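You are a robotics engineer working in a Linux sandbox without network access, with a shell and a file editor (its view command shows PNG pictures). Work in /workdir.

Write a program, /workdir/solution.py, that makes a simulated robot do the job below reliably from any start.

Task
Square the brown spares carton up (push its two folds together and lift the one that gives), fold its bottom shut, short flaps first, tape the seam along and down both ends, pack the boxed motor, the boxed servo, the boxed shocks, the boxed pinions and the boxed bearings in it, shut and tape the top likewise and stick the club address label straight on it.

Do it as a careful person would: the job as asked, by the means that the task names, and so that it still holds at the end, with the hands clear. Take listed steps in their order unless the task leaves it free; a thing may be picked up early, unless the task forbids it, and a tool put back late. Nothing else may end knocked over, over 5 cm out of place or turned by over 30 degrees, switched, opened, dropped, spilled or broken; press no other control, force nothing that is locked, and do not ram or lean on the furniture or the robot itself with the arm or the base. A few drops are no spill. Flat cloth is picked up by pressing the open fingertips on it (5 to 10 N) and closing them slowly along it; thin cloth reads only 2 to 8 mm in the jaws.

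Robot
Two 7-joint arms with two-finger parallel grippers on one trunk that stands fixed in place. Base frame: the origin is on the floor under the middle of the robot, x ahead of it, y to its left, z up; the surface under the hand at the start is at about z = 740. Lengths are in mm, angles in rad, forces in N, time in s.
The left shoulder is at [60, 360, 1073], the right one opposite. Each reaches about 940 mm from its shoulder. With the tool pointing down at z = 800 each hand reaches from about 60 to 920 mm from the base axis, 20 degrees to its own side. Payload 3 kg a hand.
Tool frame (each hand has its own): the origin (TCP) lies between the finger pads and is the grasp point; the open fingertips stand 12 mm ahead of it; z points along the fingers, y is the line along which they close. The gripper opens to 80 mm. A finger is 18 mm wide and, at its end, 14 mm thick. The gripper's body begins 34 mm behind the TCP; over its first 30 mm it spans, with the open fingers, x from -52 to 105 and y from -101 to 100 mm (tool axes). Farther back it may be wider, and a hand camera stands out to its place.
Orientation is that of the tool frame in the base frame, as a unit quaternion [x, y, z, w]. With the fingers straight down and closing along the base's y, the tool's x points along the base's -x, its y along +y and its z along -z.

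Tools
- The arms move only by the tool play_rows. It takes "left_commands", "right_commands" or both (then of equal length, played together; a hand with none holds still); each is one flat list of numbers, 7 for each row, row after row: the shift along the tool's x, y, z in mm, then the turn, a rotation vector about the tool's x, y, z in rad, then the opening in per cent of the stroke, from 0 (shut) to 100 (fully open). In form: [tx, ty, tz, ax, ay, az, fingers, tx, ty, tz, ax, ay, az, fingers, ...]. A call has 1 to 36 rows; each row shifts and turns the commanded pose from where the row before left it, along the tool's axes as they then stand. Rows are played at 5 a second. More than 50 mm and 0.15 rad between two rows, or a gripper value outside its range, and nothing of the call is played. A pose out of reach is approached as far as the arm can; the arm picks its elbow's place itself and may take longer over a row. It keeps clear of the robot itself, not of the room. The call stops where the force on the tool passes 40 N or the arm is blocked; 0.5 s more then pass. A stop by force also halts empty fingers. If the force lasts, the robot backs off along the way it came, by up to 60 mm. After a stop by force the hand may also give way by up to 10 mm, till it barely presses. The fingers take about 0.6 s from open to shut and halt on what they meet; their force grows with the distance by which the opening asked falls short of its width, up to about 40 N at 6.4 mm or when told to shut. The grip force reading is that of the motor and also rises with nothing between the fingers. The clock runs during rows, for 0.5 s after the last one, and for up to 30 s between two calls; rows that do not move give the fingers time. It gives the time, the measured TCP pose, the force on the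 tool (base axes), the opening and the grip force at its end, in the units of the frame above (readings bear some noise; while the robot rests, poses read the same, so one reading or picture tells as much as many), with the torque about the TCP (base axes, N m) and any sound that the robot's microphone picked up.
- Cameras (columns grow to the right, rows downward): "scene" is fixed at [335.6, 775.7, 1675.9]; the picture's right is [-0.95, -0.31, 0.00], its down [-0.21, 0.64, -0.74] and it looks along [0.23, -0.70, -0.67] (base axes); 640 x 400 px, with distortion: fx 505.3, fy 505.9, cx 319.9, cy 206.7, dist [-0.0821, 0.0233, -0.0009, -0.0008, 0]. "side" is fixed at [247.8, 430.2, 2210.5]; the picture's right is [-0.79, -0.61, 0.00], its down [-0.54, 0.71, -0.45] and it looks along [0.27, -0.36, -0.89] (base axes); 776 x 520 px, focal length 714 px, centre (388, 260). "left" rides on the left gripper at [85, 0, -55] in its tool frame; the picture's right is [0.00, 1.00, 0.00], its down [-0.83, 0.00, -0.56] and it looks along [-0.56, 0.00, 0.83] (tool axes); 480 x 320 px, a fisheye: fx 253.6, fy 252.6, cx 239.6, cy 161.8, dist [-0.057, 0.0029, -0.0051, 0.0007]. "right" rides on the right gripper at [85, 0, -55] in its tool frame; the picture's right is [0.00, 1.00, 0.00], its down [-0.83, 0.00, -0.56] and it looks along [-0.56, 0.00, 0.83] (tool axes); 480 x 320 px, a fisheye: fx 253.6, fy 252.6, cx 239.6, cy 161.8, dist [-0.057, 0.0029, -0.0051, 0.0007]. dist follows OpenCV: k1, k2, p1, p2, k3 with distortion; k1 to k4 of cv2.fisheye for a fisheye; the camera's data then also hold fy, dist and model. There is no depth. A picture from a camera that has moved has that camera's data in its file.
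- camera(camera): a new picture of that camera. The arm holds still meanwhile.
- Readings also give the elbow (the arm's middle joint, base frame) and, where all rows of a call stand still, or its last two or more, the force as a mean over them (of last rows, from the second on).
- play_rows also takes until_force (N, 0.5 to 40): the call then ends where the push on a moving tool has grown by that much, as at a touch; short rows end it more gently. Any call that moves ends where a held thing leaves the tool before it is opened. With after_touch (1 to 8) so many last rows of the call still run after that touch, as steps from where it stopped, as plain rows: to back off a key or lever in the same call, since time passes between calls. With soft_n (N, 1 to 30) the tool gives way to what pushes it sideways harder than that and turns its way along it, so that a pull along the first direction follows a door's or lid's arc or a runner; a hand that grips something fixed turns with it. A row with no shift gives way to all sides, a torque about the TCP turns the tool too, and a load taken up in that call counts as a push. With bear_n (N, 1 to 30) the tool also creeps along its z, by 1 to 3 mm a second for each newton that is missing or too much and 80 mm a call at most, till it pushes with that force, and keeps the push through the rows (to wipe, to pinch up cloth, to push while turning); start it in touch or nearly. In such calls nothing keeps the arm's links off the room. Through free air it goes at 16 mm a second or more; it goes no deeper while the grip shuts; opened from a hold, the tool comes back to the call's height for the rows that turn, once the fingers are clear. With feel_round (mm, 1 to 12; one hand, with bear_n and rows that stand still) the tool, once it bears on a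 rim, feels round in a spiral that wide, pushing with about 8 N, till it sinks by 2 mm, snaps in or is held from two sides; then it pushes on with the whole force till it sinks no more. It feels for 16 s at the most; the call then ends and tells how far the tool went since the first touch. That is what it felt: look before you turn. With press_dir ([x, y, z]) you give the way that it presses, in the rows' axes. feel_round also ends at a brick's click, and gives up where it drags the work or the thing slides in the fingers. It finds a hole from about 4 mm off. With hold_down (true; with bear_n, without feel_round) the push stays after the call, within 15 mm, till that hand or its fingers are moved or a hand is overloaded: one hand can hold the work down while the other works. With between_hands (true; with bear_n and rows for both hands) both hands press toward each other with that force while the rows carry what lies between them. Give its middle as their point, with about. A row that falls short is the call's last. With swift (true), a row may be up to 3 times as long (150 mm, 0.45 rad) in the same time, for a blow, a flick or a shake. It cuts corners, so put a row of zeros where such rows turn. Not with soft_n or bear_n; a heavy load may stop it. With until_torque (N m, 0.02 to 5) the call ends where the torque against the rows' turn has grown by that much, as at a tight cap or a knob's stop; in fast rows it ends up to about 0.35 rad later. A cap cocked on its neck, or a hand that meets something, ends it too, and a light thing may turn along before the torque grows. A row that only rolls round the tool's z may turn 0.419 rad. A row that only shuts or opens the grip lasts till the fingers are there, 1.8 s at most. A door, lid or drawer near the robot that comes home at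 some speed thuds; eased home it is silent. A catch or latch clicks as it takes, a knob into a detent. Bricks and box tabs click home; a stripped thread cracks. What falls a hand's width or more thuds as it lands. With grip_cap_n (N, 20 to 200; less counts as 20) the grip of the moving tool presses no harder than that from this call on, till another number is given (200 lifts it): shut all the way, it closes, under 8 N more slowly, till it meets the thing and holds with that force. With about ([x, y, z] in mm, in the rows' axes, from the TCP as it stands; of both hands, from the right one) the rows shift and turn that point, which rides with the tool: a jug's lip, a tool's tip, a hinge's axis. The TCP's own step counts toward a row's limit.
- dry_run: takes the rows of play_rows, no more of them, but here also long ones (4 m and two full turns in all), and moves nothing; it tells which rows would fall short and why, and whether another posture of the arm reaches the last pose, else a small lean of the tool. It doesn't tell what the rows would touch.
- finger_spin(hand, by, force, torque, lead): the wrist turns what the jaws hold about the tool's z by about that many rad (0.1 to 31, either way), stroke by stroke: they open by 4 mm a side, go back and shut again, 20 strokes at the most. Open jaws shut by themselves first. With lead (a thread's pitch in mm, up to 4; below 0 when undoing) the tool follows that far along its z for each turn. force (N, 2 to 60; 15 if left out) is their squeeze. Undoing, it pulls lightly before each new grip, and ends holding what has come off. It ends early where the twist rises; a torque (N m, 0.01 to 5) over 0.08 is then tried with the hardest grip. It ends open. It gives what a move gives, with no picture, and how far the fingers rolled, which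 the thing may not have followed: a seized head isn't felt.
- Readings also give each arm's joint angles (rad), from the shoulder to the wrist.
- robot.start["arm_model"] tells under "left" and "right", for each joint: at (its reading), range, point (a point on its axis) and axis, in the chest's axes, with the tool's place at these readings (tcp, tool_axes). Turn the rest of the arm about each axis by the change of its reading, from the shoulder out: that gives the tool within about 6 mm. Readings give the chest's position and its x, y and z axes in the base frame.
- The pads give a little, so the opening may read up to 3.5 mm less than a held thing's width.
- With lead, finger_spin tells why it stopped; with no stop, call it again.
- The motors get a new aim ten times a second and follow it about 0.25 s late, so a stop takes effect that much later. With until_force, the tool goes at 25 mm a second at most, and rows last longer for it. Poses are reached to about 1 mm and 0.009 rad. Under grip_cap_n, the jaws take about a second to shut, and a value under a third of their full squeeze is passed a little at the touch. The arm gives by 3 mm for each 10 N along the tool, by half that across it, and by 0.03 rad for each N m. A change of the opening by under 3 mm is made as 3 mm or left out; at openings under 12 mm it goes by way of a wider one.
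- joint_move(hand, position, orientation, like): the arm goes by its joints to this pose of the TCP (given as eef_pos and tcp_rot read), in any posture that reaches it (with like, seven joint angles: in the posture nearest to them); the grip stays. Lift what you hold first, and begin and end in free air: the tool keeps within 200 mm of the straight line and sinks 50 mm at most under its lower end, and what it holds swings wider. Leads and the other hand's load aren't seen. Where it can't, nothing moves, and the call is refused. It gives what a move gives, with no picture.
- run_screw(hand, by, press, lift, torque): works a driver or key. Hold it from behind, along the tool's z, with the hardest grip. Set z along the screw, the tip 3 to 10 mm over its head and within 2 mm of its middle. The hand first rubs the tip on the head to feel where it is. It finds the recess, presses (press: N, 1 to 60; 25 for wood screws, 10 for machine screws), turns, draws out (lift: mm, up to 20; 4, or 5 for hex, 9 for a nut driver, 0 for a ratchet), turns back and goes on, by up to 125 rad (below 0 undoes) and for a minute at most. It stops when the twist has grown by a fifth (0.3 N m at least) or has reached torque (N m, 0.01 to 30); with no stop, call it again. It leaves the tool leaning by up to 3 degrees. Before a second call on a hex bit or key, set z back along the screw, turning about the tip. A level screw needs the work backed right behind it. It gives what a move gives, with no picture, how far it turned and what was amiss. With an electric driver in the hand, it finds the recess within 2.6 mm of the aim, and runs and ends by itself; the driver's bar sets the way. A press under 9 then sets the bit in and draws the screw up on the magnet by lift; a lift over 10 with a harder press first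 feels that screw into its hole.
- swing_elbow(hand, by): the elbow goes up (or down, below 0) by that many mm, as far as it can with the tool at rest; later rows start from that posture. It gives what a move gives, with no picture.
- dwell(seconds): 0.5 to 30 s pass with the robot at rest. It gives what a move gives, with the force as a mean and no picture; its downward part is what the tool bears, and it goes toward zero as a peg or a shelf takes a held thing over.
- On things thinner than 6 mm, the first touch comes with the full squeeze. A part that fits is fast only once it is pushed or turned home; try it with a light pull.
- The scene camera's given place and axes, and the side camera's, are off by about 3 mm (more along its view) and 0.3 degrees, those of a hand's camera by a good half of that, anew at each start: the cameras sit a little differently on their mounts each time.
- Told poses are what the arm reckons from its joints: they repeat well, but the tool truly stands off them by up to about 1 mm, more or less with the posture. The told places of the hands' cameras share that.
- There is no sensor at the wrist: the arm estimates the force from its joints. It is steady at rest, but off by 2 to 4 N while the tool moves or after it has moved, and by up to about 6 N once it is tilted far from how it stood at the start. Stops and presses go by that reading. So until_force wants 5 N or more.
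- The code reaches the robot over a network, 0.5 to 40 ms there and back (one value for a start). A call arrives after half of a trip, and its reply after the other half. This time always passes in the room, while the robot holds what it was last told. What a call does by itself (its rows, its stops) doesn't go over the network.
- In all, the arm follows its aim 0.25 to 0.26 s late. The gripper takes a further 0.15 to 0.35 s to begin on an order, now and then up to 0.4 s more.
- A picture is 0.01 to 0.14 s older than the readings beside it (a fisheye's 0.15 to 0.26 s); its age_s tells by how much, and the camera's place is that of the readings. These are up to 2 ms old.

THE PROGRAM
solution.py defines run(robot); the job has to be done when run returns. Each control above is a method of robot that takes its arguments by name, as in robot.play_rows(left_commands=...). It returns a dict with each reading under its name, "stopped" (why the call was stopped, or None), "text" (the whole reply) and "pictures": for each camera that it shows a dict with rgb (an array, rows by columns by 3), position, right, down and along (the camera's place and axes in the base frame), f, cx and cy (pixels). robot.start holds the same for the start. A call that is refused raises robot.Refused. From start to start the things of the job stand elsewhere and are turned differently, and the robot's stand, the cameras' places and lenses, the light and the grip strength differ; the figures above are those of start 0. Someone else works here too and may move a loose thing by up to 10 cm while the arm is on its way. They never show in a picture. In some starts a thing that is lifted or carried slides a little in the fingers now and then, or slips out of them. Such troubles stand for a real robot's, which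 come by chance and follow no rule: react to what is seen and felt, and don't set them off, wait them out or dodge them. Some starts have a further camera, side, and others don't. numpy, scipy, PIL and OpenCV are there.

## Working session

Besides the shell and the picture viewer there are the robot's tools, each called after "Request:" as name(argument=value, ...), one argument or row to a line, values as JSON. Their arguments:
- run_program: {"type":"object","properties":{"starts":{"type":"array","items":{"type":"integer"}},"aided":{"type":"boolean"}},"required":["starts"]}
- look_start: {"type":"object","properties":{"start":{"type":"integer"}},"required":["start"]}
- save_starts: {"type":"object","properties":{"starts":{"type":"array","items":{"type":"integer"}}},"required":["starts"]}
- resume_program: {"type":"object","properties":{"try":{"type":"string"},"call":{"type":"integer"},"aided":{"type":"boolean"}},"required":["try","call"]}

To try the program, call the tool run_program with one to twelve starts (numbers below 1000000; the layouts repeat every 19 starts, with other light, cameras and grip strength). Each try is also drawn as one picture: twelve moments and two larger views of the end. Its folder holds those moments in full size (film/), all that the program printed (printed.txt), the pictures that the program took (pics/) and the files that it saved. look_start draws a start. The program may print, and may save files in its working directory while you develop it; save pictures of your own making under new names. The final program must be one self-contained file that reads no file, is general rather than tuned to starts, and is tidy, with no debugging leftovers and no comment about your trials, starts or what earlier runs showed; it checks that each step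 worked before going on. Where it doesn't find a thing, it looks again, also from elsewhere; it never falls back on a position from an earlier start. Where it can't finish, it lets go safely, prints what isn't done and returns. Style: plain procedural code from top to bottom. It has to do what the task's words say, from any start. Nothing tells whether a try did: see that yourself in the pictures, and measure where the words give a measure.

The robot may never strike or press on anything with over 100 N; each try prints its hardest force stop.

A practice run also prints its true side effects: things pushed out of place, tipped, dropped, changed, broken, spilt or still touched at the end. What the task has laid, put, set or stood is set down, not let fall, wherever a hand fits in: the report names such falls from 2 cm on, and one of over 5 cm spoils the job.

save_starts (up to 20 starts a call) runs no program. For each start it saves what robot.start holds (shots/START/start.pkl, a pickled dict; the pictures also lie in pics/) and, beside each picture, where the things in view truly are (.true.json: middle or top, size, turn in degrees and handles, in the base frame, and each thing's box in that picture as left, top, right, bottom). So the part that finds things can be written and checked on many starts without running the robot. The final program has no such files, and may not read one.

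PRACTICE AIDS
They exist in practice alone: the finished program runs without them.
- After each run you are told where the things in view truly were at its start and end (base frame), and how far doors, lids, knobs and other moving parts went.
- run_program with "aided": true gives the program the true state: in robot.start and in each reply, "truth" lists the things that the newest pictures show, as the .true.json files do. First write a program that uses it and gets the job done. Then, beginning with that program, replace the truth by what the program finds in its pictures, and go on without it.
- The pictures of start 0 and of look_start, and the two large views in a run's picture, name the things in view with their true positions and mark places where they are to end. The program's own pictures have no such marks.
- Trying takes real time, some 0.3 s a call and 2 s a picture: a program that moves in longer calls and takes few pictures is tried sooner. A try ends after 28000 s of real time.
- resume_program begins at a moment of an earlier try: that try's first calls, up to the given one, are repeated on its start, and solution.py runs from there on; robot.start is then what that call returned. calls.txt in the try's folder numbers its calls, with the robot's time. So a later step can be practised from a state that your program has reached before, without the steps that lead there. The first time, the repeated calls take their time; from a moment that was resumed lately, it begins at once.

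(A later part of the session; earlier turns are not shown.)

```bash
cd /workdir && wc -l base.py see.py steps.py plan.py dev.py && cat base.py
```

```text
  225 base.py
  229 see.py
  361 steps.py
  447 plan.py
   90 dev.py
 1352 total
"""Make up the spares carton, pack the five boxes in it, tape it shut and label it.

Lengths are in mm and angles in degrees. A pose is a point and a matrix whose columns are the tool's axes.
"""
from contextlib import suppress

import cv2
import numpy as np
from numpy.linalg import norm
from scipy.spatial.distance import cdist
from scipy.spatial.transform import Rotation as Rot

X, Y, Z = np.eye(3)
TABLE = 740.0
HANDS = ('left', 'right')
SIDE = {'left': 1, 'right': -1}
S = {}


class Failed(Exception):
    """A step cannot be finished."""


class Missed(Exception):
    """A move did not go as planned, so the hands draw back and the step is tried anew."""


class Short(Missed):
    """The arm has not got to where it was sent."""


# Geometry

def unit(v):
    v = np.asarray(v, float)
    return v / norm(v)


def rot(axis, deg):
    return Rot.from_rotvec(unit(axis) * np.radians(deg)).as_matrix()


def sin(deg):
    return np.sin(np.radians(deg))


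def cos(deg):
    return np.cos(np.radians(deg))


def heading(deg):
    return np.array([cos(deg), sin(deg), 0.0])


def wrap(deg, period=360.0):
    return (deg + period / 2) % period - period / 2


def tool(z, x):
    """Tool axes with the fingers along z and the camera toward x."""
    z = unit(z)
    x = unit(np.asarray(x, float) - z * np.dot(x, z))
    return np.column_stack([x, np.cross(z, x), z])


def at(point, R, offset):
    """The pose that puts the tool's point `offset` on `point`."""
    return np.asarray(point, float) - R @ np.asarray(offset, float), R


DOWN = tool(-Z, -X)


# Moving the arms

def begin(robot):
    S.update(robot=robot, read=robot.start, heard=[], aim={}, grip={}, model=robot.start.get('arm_model'))
    for hand in HANDS:
        S['aim'][hand] = pose(hand)
        S['grip'][hand] = min(80.0, width(hand))


def pose(hand):
    r = S['read']
    return np.array(r[hand + '_eef_pos'], float), Rot.from_quat(r[hand + '_tcp_rot']).as_matrix()


def aim(hand):
    return S['aim'][hand]


def width(hand):
    return S['read'][hand + '_gripper_width']


def force(hand):
    return np.array(S['read'][hand + '_wrist_force'], float)


def heard(reply):
    lines = [line[6:] for line in reply['text'].split('\n') if line.startswith('heard:')]
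    return [sound.strip() for line in lines for sound in line.split(',')]


def between(a, b, share):
    turn = Rot.from_matrix(a[1].T @ b[1]).as_rotvec()
    return a[0] + (b[0] - a[0]) * share, a[1] @ Rot.from_rotvec(turn * share).as_matrix()


def gap(a, b):
    return norm(b[0] - a[0]), Rot.from_matrix(a[1].T @ b[1]).magnitude()


def move(left=None, right=None, speed=220.0, spin=0.7, **options):
    """Take the hands through their poses, in step with each other, on straight lines."""
    paths = {h: ([p] if isinstance(p[0], np.ndarray) else list(p)) for h, p in zip(HANDS, (left, right)) if p is not None}
    legs = max(len(p) for p in paths.values())
    paths = {h: [aim(h)] + p + [p[-1]] * (legs - len(p)) for h, p in paths.items()}
    times = [0.0]
    for k in range(legs):
        gaps = [gap(p[k], p[k + 1]) for p in paths.values()]
        times.append(times[-1] + max(max(d / speed, a / spin, 1e-4) for d, a in gaps))
    count = max(1, int(np.ceil(times[-1] * 5)))
    marks = np.interp(np.linspace(0, times[-1], count + 1)[1:], times, np.arange(legs + 1))
    dense = {h: [between(p[min(int(m), legs - 1)], p[min(int(m), legs - 1) + 1], m - min(int(m), legs - 1))
                 for m in marks] for h, p in paths.items()}
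    return play(dense, **options)


def play(dense, **options):
    """Play poses row by row. Tells whether a touch that was waited for came; any other stop is a miss."""
    count = len(next(iter(dense.values())))
    size = int(np.ceil(count / np.ceil(count / 36)))
    for first in range(0, count, size):
        commands = {}
        for hand, path in dense.items():
            p, R = aim(hand)
            rows = []
            for q, Q in path[first:first + size]:
                rows += [*(R.T @ (q - p)), *Rot.from_matrix(R.T @ Q).as_rotvec(), S['grip'][hand] / 0.8]
                p, R = q, Q
            commands[hand + '_commands'] = [float(v) for v in rows]
            S['aim'][hand] = p, R
        S['read'] = reply = S['robot'].play_rows(**commands, **options)
        S['heard'] += heard(reply)
        if reply['stopped']:
            S['aim'] = {hand: pose(hand) for hand in HANDS}
            if 'until_force' in options:
                return True
            raise Missed(reply['stopped'])
        if 'out of reach' in reply['text']:
            short = max(gap(aim(hand), pose(hand))[0] for hand in dense) > 12
            S['aim'].update({hand: pose(hand) for hand in dense if short or hand + ' hand out of reach' in reply['text']})
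            if short:
                raise Short('out of reach')
    return False


def wait(seconds):
    S['read'] = S['robot'].dwell(seconds=seconds)


def go(hand, target, **options):
    return move(**{hand: target}, **options)


def shifted(hand, by):
    return aim(hand)[0] + by, aim(hand)[1]


def lift_hands(height=1010):
    if min(aim(hand)[0][2] for hand in HANDS) < height:
        with suppress(Short):
            move(*[shifted(hand, max(0, height - aim(hand)[0][2]) * Z) for hand in HANDS])


def jaws(left=None, right=None):
    """Set the openings in mm and wait for the fingers."""
    asked = {h: w for h, w in zip(HANDS, (left, right)) if w is not None}
    S['grip'].update(asked)
    play({h: [aim(h)] * 4 for h in asked})


def arm(hand, angles):
    """The tool's pose and the arm's Jacobian at these joint angles."""
    model = S['model'][hand]
    R, t, points, axes = np.eye(3), np.array(S['read']['chest position'], float), [], []
    for point, axis, turn in zip(model['point'], model['axis'], np.subtract(angles, model['at'])):
        points.append(R @ point + t)
        axes.append(R @ axis)
        R = R @ rot(axis, np.degrees(turn))
        t = points[-1] - R @ point
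    tcp = R @ model['tcp'] + t
    return tcp, R @ np.transpose(model['tool_axes']), np.hstack([np.cross(axes, tcp - points) / 300, axes]).T


def route(hand, target, steps=24):
    """A straight way to a pose on which the wrist rolls the way round that its range allows."""
    p, R = aim(hand)
    normal = np.cross(R[:, 2], target[1][:, 2])
    tilt = normal / max(norm(normal), 1e-9) * np.arctan2(norm(normal), R[:, 2] @ target[1][:, 2])
    left_over = (Rot.from_rotvec(tilt).as_matrix() @ R).T @ target[1]
    roll = np.degrees(np.arctan2(left_over[1, 0], left_over[0, 0]))
    way = lambda roll: [(p + (target[0] - p) * s, Rot.from_rotvec(tilt * s).as_matrix() @ R @ rot(Z, roll * s))
                        for s in np.linspace(0, 1, steps + 1)[1:]]
    angles = np.array(S['read'][hand + '_joint angles'], float)
    for q, Q in way(roll):
        tcp, axes, J = arm(hand, angles)
        error = np.r_[(q - tcp) / 300, Rot.from_matrix(Q @ axes.T).as_rotvec()]
        angles += J.T @ np.linalg.solve(J @ J.T + 1e-3 * np.eye(6), error)
    turns = round((angles[6] - np.mean(S['model'][hand]['range'][6])) / (2 * np.pi))
    return way(roll - 360 * turns * np.sign(arm(hand, angles)[2][3:, 6] @ target[1][:, 2]))


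def travel(left=None, right=None, **options):
    """Go through free air to these poses."""
    return move(*[None if p is None else route(h, p) for h, p in zip(HANDS, (left, right))], **options)


def camera_pose(eye, target, top):
    """The tool pose that puts the hand's camera at `eye`, looking at `target`, the picture's top toward `top`."""
    along = unit(np.asarray(target, float) - eye)
    down = unit(-np.asarray(top, float) + along * np.dot(top, along))
    R = tool(0.827 * along - 0.562 * down, -0.562 * along - 0.827 * down)
    return at(eye, R, [85, 0, -55])
```

```bash
cd /workdir && cat see.py
```

```text
# Seeing

def project(view, points):
    """Pixels of these points in a hand camera's picture."""
    q = (points - np.array(view['position'])) @ np.transpose([view['right'], view['down'], view['along']])
    r = np.maximum(np.hypot(q[..., 0], q[..., 1]), 1e-9)
    angle = np.arctan2(r, q[..., 2])
    scale = angle * np.polyval([*view['dist'][::-1], 1], np.minimum(angle, 1.3) ** 2) / r
    return np.stack([view['cx'] + view['f'] * scale * q[..., 0], view['cy'] + view['fy'] * scale * q[..., 1]], -1).astype(np.float32)


def sample(view, layer, points):
    """A layer of the picture at an array of points with two axes; 0 where the camera does not see them."""
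    pixels = project(view, points)
    return cv2.remap(view[layer], pixels[..., 0], pixels[..., 1], cv2.INTER_LINEAR)


def ramp(value, low, high):
    return np.clip((value - low) / (high - low), 0, 1).astype(np.float32)


def develop(picture):
    """Add layers that tell how surely each pixel is of a colour, with the light's cast judged from the wooden table."""
    view = dict(picture)
    rgb = cv2.GaussianBlur(picture['rgb'].astype(np.float32) + 2, (0, 0), 0.6)
    rows, columns = np.indices(rgb.shape[:2])
    aside = abs(columns - view['cx'])
    seen = (np.hypot(aside, rows - view['cy']) < 240) & ~((rows > 222) & (aside > 78) & (aside < rows - 80)) & (rows < 305 - aside / 9)
    hue, sat, value = cv2.split(cv2.cvtColor(rgb, cv2.COLOR_RGB2HSV))
    wood = seen & (hue > 18) & (hue < 60) & (sat > 0.18) & (value > 50)
    if wood.mean() > 0.05:
        rgb *= np.float32([1.18, 1, 0.755] / np.median(rgb[wood] / rgb[wood][:, 1:2], axis=0))
    hue, sat, value = cv2.split(cv2.cvtColor(rgb, cv2.COLOR_RGB2HSV))
    tint = lambda low, high, least: ramp(abs(wrap(hue - (low + high) / 2)) - (high - low) / 2, 2, -2) * ramp(sat, least - 0.04, least + 0.04)
    layers = dict(red=tint(-15, 17, 0.15), orange=tint(14, 29, 0.2), yellow=tint(42, 62, 0.4), green=tint(85, 180, 0.12),
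                  blue=tint(195, 245, 0.2), tape=tint(22, 44, 0.57), white=ramp(sat, 0.18, 0.1) * ramp(value, 60, 90), seen=np.ones_like(hue))
    layers['wood'] = tint(27, 50, 0.12) * ramp(sat, 0.6, 0.5) * ramp(value, 20, 35)
    layers['thing'] = 1 - layers['wood']
    _, patches, sizes, _ = cv2.connectedComponentsWithStats(np.uint8(seen & (layers['wood'] > 0.5)), connectivity=4)
    layers['table'] = layers['wood'] * np.float32(sizes[patches, 4] > 2000)
    bright = value / cv2.dilate(cv2.blur(value * layers['white'] + 1, (9, 9)), np.ones((41, 41)))
    layers['paper'] = cv2.morphologyEx(layers['white'] * ramp(bright, 0.55, 0.75), cv2.MORPH_CLOSE, np.ones((7, 7)))
    layers['dark'] = layers['thing'] * ramp(bright, 0.7, 0.5)
    for name, layer in layers.items():
        view[name] = layer * seen
    view['light'] = np.log(rgb + 10)
    return view


def plane(centre, half, step, yaw=0):
    """A square grid of points on a level plane, its columns counting along that heading."""
    line = np.arange(-round(half / step), round(half / step) + 1) * step
    return centre + line[None, :, None] * heading(yaw) + line[:, None, None] * heading(yaw + 90)


def fit_solid(view, colours, parts, guess, span, yaws, others=0.6):
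    """Fit the silhouette of convex parts to the pixels of these colours, coarsely and then finely. Returns centre, yaw and score."""
    centre, step = np.array(guess, float), 2.0
    size = abs(np.vstack(parts)[:, :2]).max() * 1.3 + 15
    for _ in range(3):
        fits, middle = [], round(size / step)
        for yaw in yaws:
            R, grid = rot(Z, yaw), plane(centre, size + span, step, yaw)
            eye, inside = (view['position'] - centre) @ R, np.zeros((2 * middle + 1,) * 2, np.uint8)
            for part in parts:
                cells = (eye + (part - eye) * eye[2] / (eye[2] - part[:, 2:]))[:, :2] / step + middle
                cv2.fillConvexPoly(inside, cv2.convexHull(np.int32(np.round(16 * cells))), 1, shift=4)
            ring = (cv2.distanceTransform(1 - inside, cv2.DIST_L2, 3) < 9 / step) - inside
            layer = np.clip(sum(sample(view, colour, grid) for colour in colours), others * sample(view, 'thing', grid), 1)
            table = cv2.matchTemplate(layer, np.float32((inside - ring.astype(float)) / inside.sum()), cv2.TM_CCORR)
            _, score, _, place = cv2.minMaxLoc(table)
            fits.append((centre + R[:, :2] @ (np.array(place) - (len(table) - 1) / 2) * step, yaw, score))
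        centre, yaw, score = max(fits, key=lambda fit: fit[2])
        yaws = yaw + np.linspace(-1, 1, 7) * (yaws[1] - yaws[0])
        span, step = 3 * step + 0.1 * span, max(step / 2, size / 150)
    return centre, yaw, score


def block(xs, ys, zs):
    return np.array([[x, y, z] for x in xs for y in ys for z in zs], float)


BOXES = {'motor': ('red', 42, 62, 40), 'servo': ('blue', 44, 56, 26), 'shocks': ('green', 36, 66, 22),
         'pinions': ('yellow', 40, 44, 20), 'bearings': ('orange', 32, 40, 24)}
GUN = [np.array([[38 + 37 * cos(t), 8.5 + 37 * sin(t), 22] for t in range(0, 360, 15)]), block((-152, -22), (-28, -6), (-15, 11))]


def share(view, layer, centre, yaw, across, along):
    """How much of a level rectangle is of this colour."""
    return sample(view, layer, centre + plane(0 * Z, 0.5, 0.04) * [across, along, 0] @ rot(Z, yaw).T).mean()


def peaks(likely, grid, count):
    for _ in range(count):
        _, top, _, place = cv2.minMaxLoc(likely)
        if top > 1e-3:
            yield grid[place[1], place[0]]
        cv2.circle(likely, place, 18, 0, -1)


def find_box(views, name, near=(600, 0), span=420):
    """The middle of a box's top, the heading of its short side and the score of the best fit."""
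    colour, across, along, height = BOXES[name]
    grid, fits = plane(np.array([*near[:2], TABLE + height]), span + 60, 3.0), [(None, 0, 0)]
    for view in views:
        local = lambda layer, cells: cv2.blur(sample(view, layer, grid), (cells, cells))
        for guess in peaks(local(colour, 17) * local('white', 7) * local('wood', 41), grid, 2):
            top, yaw, score = fit_solid(view, (colour, 'white'), [block((-across / 2, across / 2), (-along / 2, along / 2), (0, -height))],
                                        guess, 24, np.arange(0, 180, 7.5))
            for layer in (colour, 'white'):
                score *= min(1, share(view, layer, top, yaw, across, along) / 0.1)
            fits.append((top, yaw, score * min(1, share(view, 'seen', top, yaw, across + 20, along + 20)) ** 2))
    return max(fits, key=lambda fit: fit[2])


def find_gun(views, near=(690, -420), span=200):
    """The tape gun by its red hub and handle: its middle, its heading and the score."""
    fits = [fit_solid(view, ('red',), GUN, [*near[:2], 769], span, np.arange(-60, 61, 5.0)) for view in views[::-2]]
    return max(fits, key=lambda fit: fit[2])


def find_label(views, near=(850, 130), span=220):
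    """The label, with its dark feeder behind and beside it: its middle, the heading of its long side and the score."""
    grid, fits = plane(np.array([*near[:2], 815]), span + 70, 3.0), [(None, 0, 0)]
    for view in views:
        local = lambda layer, cells: cv2.blur(sample(view, layer, grid), (cells, cells))
        for guess in peaks(local('paper', 23) * local('dark', 47) * local('wood', 71), grid, 4):
            top, yaw, score = fit_solid(view, ('paper',), [block((-57, 57), (-38, 38), (0,))], guess, 40, np.arange(-60, 61, 6.0), 0)
            feeder = [share(view, 'dark', top + rot(Z, yaw) @ [x, y, 0], yaw, *size)
                      for x, y, size in ((74, 0, (18, 100)), (20, 52, (100, 12)), (20, -52, (100, 12)))]
            fits.append((top, yaw, score * min(feeder)))
    return max(fits, key=lambda fit: fit[2])


# The carton's state is the height of its top or rim, the angles of its long and short upper flaps (90 is shut), and its skew.

FLAT, TUBE, ON_FLAPS, UPRIGHT = 750, 888, 912, 843
SHUT, TAPED = 89, 90
FLAP = 70
CELL, WAYS = 1.5, 8


def states(top, longs=(0,), shorts=(0,), skews=(0,)):
    return [(top, long, short, skew) for long in longs for short in shorts for skew in skews]


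def carton_panels(top, long, short, skew):
    """The carton as flat panels, each a corner and two sides."""
    ring = np.array([[x + y * sin(skew), y, 0] for x, y in ((-102, -72), (102, -72), (102, 72), (-102, 72))])
    sides = list(zip(ring, np.roll(ring, -1, 0) - ring))
    if top == FLAT:
        panels = [((x, y, -2), (run, 0, 5), 70 * Y) for x, run in ((-170, 137), (170, -197)) for y in (-121, 51)]
        panels += [((-170, -51, -2), 340 * X, 102 * Y)]
    elif top == TUBE:
        panels = [(corner[[0, 2, 1]] - [0, 121, 72], side[[0, 2, 1]], 242 * Y) for corner, side in sides]
    else:
        panels = [((-104, -24, 3), 208 * X, 48 * Y)] * (long == TAPED)
        for (corner, side), angle, sunk in zip(sides, (long, short) * 2, (0, 4) * 2):
            flap = (FLAP + sunk / 2) * (Z * cos(angle) + np.cross(Z, unit(side)) * sin(angle))
            panels += [(corner - sunk * Z, side, (TABLE + sunk - top) * Z), (corner - sunk * Z, side, flap)]
    return np.array(panels, float) + [top * Z, 0 * Z, 0 * Z]


def seen_edges(panels, eye):
    """Points along the panels' edges that no panel hides from the eye, and the edges' directions there."""
    edges = [edge for corner, u, v in panels for edge in ((corner, u), (corner + v, u), (corner, v), (corner + u, v))]
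    marks = [(start + side * share, unit(side)) for start, side in edges for share in np.arange(4.5, norm(side), 9) / norm(side)]
    points, ways = np.transpose(marks, (1, 0, 2))
    shows = np.ones(len(points), bool)
    for corner, u, v in panels:
        frame = np.linalg.inv([u, v, unit(np.cross(u, v))])
        p, e = (points - corner) @ frame, (eye - corner) @ frame
        hit = p + (e - p) * p[:, 2:] / (p[:, 2:] - e[2] + 1e-9)
        shows &= ~((p[:, 2] * np.sign(e[2]) < -2.5) & (abs(hit[:, :2] - 0.5) < 0.505).all(1))
    return points[shows], ways[shows]


def edge_maps(view, origin):
    """For each direction, how much more surely than round about a straight edge runs through each cell of a level grid."""
    grid = plane(origin, 390, CELL)
    light = cv2.GaussianBlur(sample(view, 'light', grid), (0, 0), 0.6)
    seen = cv2.erode(np.float32(sample(view, 'seen', grid) > 0.99), np.ones((7, 7)))[..., None]
    dx, dy = [seen * cv2.Sobel(light, -1, order, 1 - order) / (8 * CELL) for order in (1, 0)]
    (v, u), maps = np.mgrid[-5:6, -5:6], []
    for angle in np.arange(WAYS) * 180 / WAYS:
        line = np.float32(np.clip(1 - abs(v * cos(angle) - u * sin(angle)), 0, 1) * (np.hypot(u, v) <= 5))
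        strength = (cv2.filter2D(np.float32(dy * cos(angle) - dx * sin(angle)), -1, line / line.sum()) ** 2).sum(2)
        sure = cv2.GaussianBlur(strength / (strength + 0.025 ** 2), (0, 0), 1.0)
        maps.append(sure - cv2.blur(sure, (17, 17)))
    return np.array(maps)


def edge_scores(view, maps, origin, panels, shifts):
    """How well the panels' edges lie on those of the picture, for a table of shifts along y and x. Edges that coincide count once."""
    eye = np.array(view['position'])
    points, ways = seen_edges(panels, eye)
    scale = (eye[2] - origin[2]) / (eye[2] - points[:, 2:])
    places = (eye - origin + (points - eye) * scale)[:, :2]
    ways = ways + (points - eye) * ways[:, 2:] / (eye[2] - points[:, 2:])
    way = np.round(np.arctan2(ways[:, 1], ways[:, 0]) / np.pi * WAYS).astype(int) % WAYS
    crowd = (np.clip(1 - cdist(places, places) / 12, 0, 1) * (way == way[:, None])).sum(1)
    cells = np.round((places[..., None] + scale[..., None] * shifts) / CELL).astype(int) + maps.shape[1] // 2
    cells = np.clip(cells, 0, maps.shape[1] - 1)
    return np.tensordot(np.float32(1 / crowd), maps[way[:, None, None], cells[:, 1, :, None], cells[:, 0, None, :]], 1)


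def fit_carton(views, candidates, near, span, yaws):
    """The middle of the carton's top, its yaw, the score and its state, refined from the likeliest of these states."""
    origin = np.array([*near[:2], np.mean([state[0] for state in candidates])])
    maps = [edge_maps(view, origin) for view in views]

    def best(options, yaws, centre, span, step):
        shifts, fits = np.arange(-span, span + step / 2, step), []
        for state in options:
            for yaw in yaws:
                panels = carton_panels(*state) @ rot(Z, yaw).T + [centre * [1, 1, 0], 0 * Z, 0 * Z]
                table = np.mean([edge_scores(*pair, origin, panels, shifts) for pair in zip(views, maps)], axis=0)
                _, score, _, (i, j) = cv2.minMaxLoc(table)
                fits.append((np.array([centre[0] + shifts[i], centre[1] + shifts[j], state[0]]), yaw, score, state))
        return max(fits, key=lambda fit: fit[2])

    top, yaw, score, state = best(candidates, yaws, origin, span, 3)
    for k, values in ((1, [*range(-90, 70, 5), SHUT, TAPED]), (2, range(-62, 94, 5)), (3, range(-20, 21, 2))) * 2:
        top, yaw, score, state = best([state], yaw + np.arange(-3, 3.1, 0.5), top, 5, 0.5)
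        if state[0] in (ON_FLAPS, UPRIGHT) or (state[0], k) == (TUBE, 3):
            top, yaw, score, state = best([(*state[:k], value, *state[k + 1:]) for value in values], [yaw], top, 4, 1)
    return top, yaw, score, state
```

```bash
cd /workdir && cat steps.py
```

```text
# Working the carton

def pusher(hinge, out, lean, reach, up):
    """Fingertips `reach` outside a hinge and `up` above it, the hand leaning outward."""
    R = tool(-Z * cos(lean) - out * sin(lean), out)
    return at(hinge + reach * out + up * Z, R, [0, 0, 12])


def on_flap(hinge, out, lean, angle, radius, face=1):
    """Fingertips on a flap that is folded inward by `angle`; face 1 is its outside, -1 its inside."""
    if face > 0 and angle + lean < 0:
        # The flap leans out farther than the fingers do, so its edge rests against their sides.
        past = FLAP - radius
        return pusher(hinge, out, lean, -FLAP * sin(angle) - past * sin(lean) + 11 * cos(lean),
                      FLAP * cos(angle) - past * cos(lean) - 11 * sin(lean))
    off = face * (2 + 9 * abs(cos(angle + lean)))
    return pusher(hinge, out, lean, -radius * sin(angle) + off * cos(angle), radius * cos(angle) + off * sin(angle))


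def both(make, outs, rows, **options):
    return move(*[[make(out, *row) for row in rows] for out in outs], **options)


def around(top, left, right):
    """Both hands high on their own sides of the carton, at these headings from it."""
    travel(pusher(top, heading(left), 12, 230, 190), pusher(top, heading(right), 12, 230, 190))


def by_the_ends(top, drop):
    """Both hands high beside the carton's ends. Dropping the right elbow swings it out, so that its arm passes the left hand."""
    around(top, 135, -45)
    for by in (50, -drop):
        if by:
            S['read'] = S['robot'].swing_elbow(hand='right', by=by)


def squeeze(left, right, across, speed):
    """Close both hands on the carton along a line, and make sure that they feel it between them."""
    before = (force('left') - force('right')) @ across
    move(left, right, speed=speed)
    if (force('left') - force('right')) @ across - before < 8:
        raise Missed('the carton is not between the hands')


def slide_flat(centre, turn, goal):
    """Press on the flat carton with both hands, slide it to the goal and turn it there."""
    poses = lambda shift, share, up: [pusher(centre + (goal - centre) * shift, heading(SIDE[hand] * 90 + turn * (share - 0.5)), 12, 75, up)
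                                      for hand in HANDS]
    S['grip'].update(left=20, right=20)
    travel(*poses(0, 0, 200))
    move(*poses(0, 0, 20), speed=150)
    move(*poses(0, 0, -3), speed=30)
    move(*zip(*[poses(1, share, -3) for share in np.linspace(0, 1, 9)]), speed=70, spin=0.4)
    move(*poses(1, 1, 15), speed=40)


def square_up(centre, u):
    """Push the folds together and lift the one toward u, which gives; bend the tube past square, since it springs back."""
    base = (centre - 70 * u) * [1, 1, 0] + TABLE * Z
    corner = [-9, 0, 12]

    def stay(t):
        lean = np.interp(t, [0, 35, 75], [10, 10, 24])
        inward = np.interp(t, [0, 15, 35, 70, 82, 90, 100], [6, 6, 1, -3, -3, -18, -45])
        return at(base + (inward - 100) * u + (0.5 + 18 * sin(lean)) * Z, tool(-Z * cos(lean) + u * sin(lean), -u), corner)

    def give(t, up=0):
        inward = np.interp(t, [0, 15, 35, 80], [6, 6, 2, 0])
        sink = np.interp(t, [0, 30, 70, 81, 98, 112, 130], [-0.5, 0, 3, 11, 11, 5, 3])
        fold = base + 100 * u + 4.5 * Z + (140 - sink) * (cos(t) * u + sin(t) * Z)
        return at(fold - inward * u + up * Z, tool(-Z * cos(10) - u * sin(10), u), corner)

    beside = lambda up: [(p + side * 13 * u + up * Z, R) for side, (p, R) in ((-1, stay(2)), (1, give(2)))]
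    S['grip'].update(left=48, right=48)
    around(base + 100 * Z, 90, -90)
    move(*beside(90))
    move(*beside(0), speed=100)
    squeeze(stay(2), give(2), -u, 15)
    for angles, speed in ((range(2, 21, 2), 20), (range(20, 101, 2), 45)):
        move([stay(t) for t in angles], [give(t) for t in angles], speed=speed)
    move(left=[shifted('left', 60 * Z - 20 * u), shifted('left', 120 * Z - 120 * u)], speed=120)
    move(right=[give(t) for t in range(100, 133, 2)], speed=60)
    wait(20)
    move(right=[give(t) for t in range(132, 119, -2)], speed=60)
    move(right=[give(t, 0.3 * (120 - t)) for t in range(120, 89, -2)], speed=40)
    move(right=shifted('right', 40 * Z), speed=60)


def roll_over(middle, across, half, end, rolls, tilts, lifts):
    """Squeeze the carton between both hands, `across` leading to the left one, lift it and roll it about that line."""
    def poses(share, inward, up):
        x = rot(across, np.interp(share, [0, 1], rolls)) @ Z
        tilt = np.interp(share, np.linspace(0, 1, len(tilts)), tilts)
        centre = middle + (end - middle) * share + up * Z + 12 * sin(tilt) * x
        reach = half - inward + 12 * cos(tilt) + 9 * abs(sin(tilt))
        return [(centre + SIDE[hand] * reach * across, tool(-SIDE[hand] * across * cos(tilt) - x * sin(tilt), x)) for hand in HANDS]

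    S['grip'].update(left=50, right=50)
    travel(*poses(0, -55, 190))
    move(*poses(0, -31, 0), speed=130)
    squeeze(*poses(0, 5, 0), across, 30)
    move(*poses(0, 5, lifts[0]), speed=50)
    move(*zip(*[poses(share, 5, np.interp(share, [0, 0.3, 0.6, 1], lifts)) for share in np.linspace(0, 1, 19)]), speed=80, spin=0.5)
    move(*poses(1, 5, 0), speed=25)
    move(*poses(1, -20, 0), speed=50)
    move(*poses(1, -65, 90))


def turn_carton(top, a, end):
    """Pinch the far long flap and draw the standing carton round till its seam points ahead."""
    by = np.degrees(np.arctan2(a[1], -a[0]))

    def grip(share, up):
        along = rot(Z, by * share) @ a
        return top + (end - top) * share + 72 * np.cross(along, Z) + (54 + up) * Z, tool(-Z, along)

    S['grip'].update(left=40)
    travel(left=grip(0, 60))
    move(left=grip(0, 0), speed=100)
    jaws(left=0)
    if width('left') < 1:
        raise Missed('no flap is in the fingers')
    move(left=[grip(share, 1) for share in np.linspace(0, 1, 13)], speed=80, spin=0.5)
    jaws(left=40)
    move(left=grip(1, 60))


def spread(rim, out, half, opening, most, seconds):
    """Bend two opposite flaps outward, the left hand's one toward `out`."""
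    outs, inner = (out, -out), 28 if half < 80 else 16
    free = lambda o, reach, up: pusher(rim + half * o, o, inner if reach < 0 else 15, reach, up)
    flap = lambda o, angle: on_flap(rim + half * o, o, np.interp(angle, [-70, -15], [10, inner]), angle, 55, -1)
    S['grip'].update(left=opening, right=opening)
    travel(*[free(o, -25, 100) for o in outs])
    both(free, outs, [(-25, 50)], speed=80)
    both(flap, outs, [(t,) for t in range(-15, -most - 1, -10)], speed=60)
    wait(seconds)
    both(flap, outs, [(t,) for t in range(10 - most, -24, 10)], speed=80)
    both(free, outs, [(5, 110)], speed=120)


def spread_short(top, a):
    by_the_ends(top, 25)
    spread(top - 4 * Z, -a, 102, 60, 85, 8)
    lift_hands()
    by_the_ends(top, 0)


def fold_short(top, a):
    """Fold both short flaps well past level, since they spring back."""
    outs = (-a, a)
    free = lambda o, reach, up: pusher(top + 102 * o - 4 * Z, o, 3 if reach else 18, reach, up)
    flap = lambda o, angle: on_flap(top + 102 * o - 4 * Z, o, np.interp(angle, [-70, 0, 70, 100, 150], [3, 8, 22, 22, 17]), angle,
                                    np.interp(angle, [0, 70, 130], [52, 42, 36]))
    S['grip'].update(left=60, right=60)
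    by_the_ends(top, 25)
    travel(*[free(o, 86, 95) for o in outs])
    both(free, outs, [(86, 6)], speed=100)
    both(flap, outs, [(t,) for t in range(-70, 91, 10)], speed=60)
    both(flap, outs, [(t,) for t in range(90, 151, 10)], speed=40)
    wait(12)
    both(flap, outs, [(t,) for t in range(150, 49, -10)], speed=50)
    both(free, outs, [(0, 110)], speed=120)
    by_the_ends(top, 0)


def fold_long(top, b, loaded):
    """Flaps that are spread wide are scooped up from below; that would lift the empty carton, whose flaps get a level push."""
    outs, lean = (b, -b), 30 if loaded else 12
    free = lambda o, reach, up: pusher(top + 72 * o, o, lean, reach, up)
    flap = lambda o, angle: on_flap(top + 72 * o, o, np.interp(angle, [0, 60], [lean, 35]), angle, 43)
    S['grip'].update(left=80, right=80)
    travel(*[free(o, 100 if loaded else 78, 110) for o in outs])
    if loaded:
        both(free, outs, [(95, -25)], speed=100)
        both(flap, outs, [(t,) for t in range(-88, 0, 8)], speed=60)
    else:
        both(free, outs, [(78, 32)], speed=100)
        both(free, outs, [(30, 38)], speed=60)
    both(flap, outs, [(t,) for t in range(0, 93, 4)], speed=50)
    wait(10)
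    both(flap, outs, [(t,) for t in range(90, 19, -10)], speed=60)
    both(free, outs, [(20, 110)], speed=120)


# Taping. The gun's x runs from its handle to its nose, and its z is up as it lies on the table.

GUN_GRIP = np.array([-35.0, -18.0, 2.0]), tool([-sin(15), 0, -cos(15)], -X)
ROLLER = np.array([141.5, -51.0, 0.0])


def gun_pose(point, a, lean):
    """The hand's pose that has the roller's middle at a point and the handle leaning back against a."""
    gx, gy = a * sin(lean) - Z * cos(lean), a * cos(lean) + Z * sin(lean)
    G = np.column_stack([gx, gy, np.cross(gx, gy)])
    return point + G @ (GUN_GRIP[0] - ROLLER), G @ GUN_GRIP[1]


def gun_raised(centre, yaw, share):
    """The hand's pose with the gun turned that share of the way to upright, its nose drawn back along the table."""
    nose, flat = np.array([141.5, -51.0, -27.0]), rot(Z, yaw)
    upright = gun_pose(Z, X, 0)[1] @ GUN_GRIP[1].T
    G = between((Z, flat), (Z, upright), share)[1]
    spot = np.array([*centre[:2], 767.0]) + flat @ (nose + 3 * X) + [-330 * share, 80 * share, 12 * np.hypot(*G[2, :2]) + min(30 * share, 1.5)]
    return spot + G @ (GUN_GRIP[0] - nose), G @ GUN_GRIP[1]


def gun_carried(centre):
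    return gun_pose(np.array([centre[0] - 90, centre[1] + 70, 900]), X, 0)


def has_gun():
    return S['grip']['right'] == 0 and 17 < width('right') < 30


def take_gun(centre, yaw):
    """Grip the handle hard against the roll, and stand the gun on its nose so that its weight cannot twist it in the jaws."""
    p, R = gun_raised(centre, yaw, 0)
    behind = p - 13 * heading(yaw)
    S['grip'].update(right=44)
    travel(right=(behind + 200 * Z, R))
    move(right=(behind + 45 * Z, R), speed=150)
    if move(right=(behind, R), speed=25, until_force=12):
        raise Missed('something is under the fingers')
    move(right=(p, R), speed=40)
    jaws(right=0)
    if not has_gun():
        raise Missed('the tape gun is not in the fingers')
    move(right=[gun_raised(centre, yaw, share) for share in np.linspace(0, 0.6, 13)], speed=100, spin=0.4)
    move(right=gun_carried(centre), speed=150)


def put_gun(centre, yaw):
    travel(right=gun_carried(centre))
    move(right=gun_raised(centre, yaw, 0.6), speed=120)
    move(right=[gun_raised(centre, yaw, share) for share in np.linspace(0.6, 0, 13)], speed=100, spin=0.4)
    jaws(right=44)
    move(right=shifted('right', -8 * heading(yaw)), speed=60)
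    move(right=shifted('right', 200 * Z))


def until_rip(roller, steps):
    """Step the roller on until tape is heard to come off the roll, and tell at which step that was."""
    for step in steps:
        S['heard'] = []
        move(right=roller(*step), speed=40)
        if 'rip' in S['heard']:
            return step
    raise Missed('the tape does not take on an end wall')


def along_wall(wall, start, way, press):
    """Press the roller on an end wall until the tape takes, and roll on until two more lengths of it have come off."""
    _, press = until_rip(wall, [(start + 3 * (-1) ** k, press + 1.5 * k) for k in range(9)])
    depth = start
    for _ in range(2):
        depth, _ = until_rip(wall, [(d, press + 1.2 + abs(d - start) / 25) for d in depth + way * np.arange(4, 36, 4)])
    return depth, press


def hold_shut(top, a):
    """Press both long flaps down at the near end; the fingers close as they sink, so as not to jam on steep flaps."""
    across = lambda up: pusher(top - 78 * a, -a, 20, 0, up)
    S['grip'].update(left=80)
    travel(left=across(100))
    free = force('left')[2]
    for opening, up in ((80, 46), (64, 35), (52, 21), (52, -3)):
        S['grip'].update(left=opening)
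        move(left=across(up), speed=50)
    if force('left')[2] - free < 5:
        raise Missed('the flaps are not under the hand')


def tape(top, a):
    """Roll the tape up the far wall, along the seam and down the near wall, while the left hand holds the flaps down."""
    b, face = np.cross(Z, a), top + 2 * Z
    roller = lambda along, up, lean: gun_pose(face + along * a + up * Z, a, lean)
    far = lambda depth, press: roller(116 - press, -depth, -42)
    near = lambda depth, press: roller(press - 116, -depth, 75)
    beside = lambda reach, up: pusher(top + 58 * b, b, 40, reach, up)
    hold_shut(top, a)
    travel(right=roller(130, 70, -15))
    move(right=[roller(128, 0, -35), far(47, -9)], speed=80)
    _, press = along_wall(far, 46, -1, -1.5)
    move(right=far(6, press + 2.5), speed=20)
    S['heard'] = []
    move(right=[roller(104 + 14 * cos(t), 14 * sin(t), t * 0.52 - 42) for t in range(0, 91, 15)] + [roller(92, 16, 5)], speed=60)
    free, up = force('right')[2], 14.0
    for _ in range(8):
        move(right=roller(90, up, 5), speed=20)
        push = force('right')[2] - free
        up -= np.clip((9 - push) / 2.4, -3, 2.5)
        if push > 5:
            break
    move(right=roller(25, up, 5), speed=40)
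    move(left=shifted('left', 25 * Z), speed=60)
    move(left=shifted('left', 50 * Z + 120 * b - 20 * a))
    S['grip'].update(left=60)
    travel(left=beside(30, 60))
    move(left=[beside(0, 25), beside(0, -1)], speed=40)
    move(right=roller(-98, up, 5), speed=40)
    if 'snap' in S['heard']:
        raise Missed('the tape has torn')
    radius = up + 3.5
    move(right=[roller(-104 - radius * sin(t), radius * cos(t), 5 + t * 0.77) for t in range(0, 91, 15)], speed=80)
    depth, press = along_wall(near, 7, 1, 17 - radius)
    move(right=near(depth, press - 7), speed=40)
    move(right=[roller(-105 - radius, -60, 50), roller(-102 - radius, -60, 45)], speed=60)
    move(right=[roller(-102 - radius, -60, 35), roller(-102 - radius, -44, 38)], speed=25)
    move(right=[roller(-145, -40, 38), roller(-145, 70, 20)], speed=120)
    move(left=shifted('left', 25 * Z), speed=60)
    move(left=shifted('left', 60 * Z + 100 * b))


# Labelling. As on the carton's instruction sheet, the label lies lengthwise and to one side of the seam.

LABEL_ASIDE = 28


def by_label(middle, along, depth, up):
    """The fingertips so far in from the label's free end, the hand sloping down toward it."""
    return at(middle + (depth - 57) * along + up * Z, tool(along * cos(45) - Z * sin(45), np.cross(Z, along)), [0, 0, 12])


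def peel_label(middle, along):
    """Pinch the end of the label that stands out over its feeder and peel it off."""
    tips = lambda depth, up: by_label(middle, along, depth, up)
    S['grip'].update(left=40)
    travel(left=tips(-40, 150))
    move(left=[tips(-25, 0), tips(19, 0)], speed=80)
    S['grip'].update(left=16)
    move(left=tips(19, 9), speed=8)
    jaws(left=0)
    move(left=[tips(19, 18), tips(15, 40), tips(10, 80)], speed=30)
    move(left=tips(-20, 180), speed=80)


def stick_label(top, yaw):
    """Set the label's far edge down, lower it flat, hold it with the other hand while letting go, and dab it down."""
    a, b = heading(yaw), heading(yaw + 90)
    spot = top + LABEL_ASIDE * b + 2.5 * Z
    R = tool(a * cos(45) - Z * sin(45), b)
    held = lambda angle, up: at(spot + 57 * a + 94 * (Z * sin(angle) - a * cos(angle)) + up * Z, R, [0, 0, 12])
    press = lambda along, up: pusher(spot + along * a, a, 28, 0, up + 4)
    S['grip'].update(right=40)
    travel(left=held(56, 60), speed=120)
    move(left=[held(angle, 0) for angle in np.linspace(56, 9, 13)], speed=30)
    travel(right=pusher(spot + 120 * a - 120 * b, heading(yaw - 45), 15, 0, 120))
    travel(right=press(44, 40))
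    move(right=press(44, -3), speed=30)
    S['grip'].update(left=14)
    move(left=shifted('left', 5 * Z + 4 * a), speed=10)
    jaws(left=14)
    move(left=shifted('left', 5 * Z - 40 * a), speed=20)
    move(left=shifted('left', 60 * Z - 80 * a), speed=80)
    for along in (22, 0, -22, -44):
        move(right=[shifted('right', 12 * Z), press(along, 9)], speed=80)
        move(right=press(along, -4), speed=30)
    move(right=press(-44, 60), speed=60)
```

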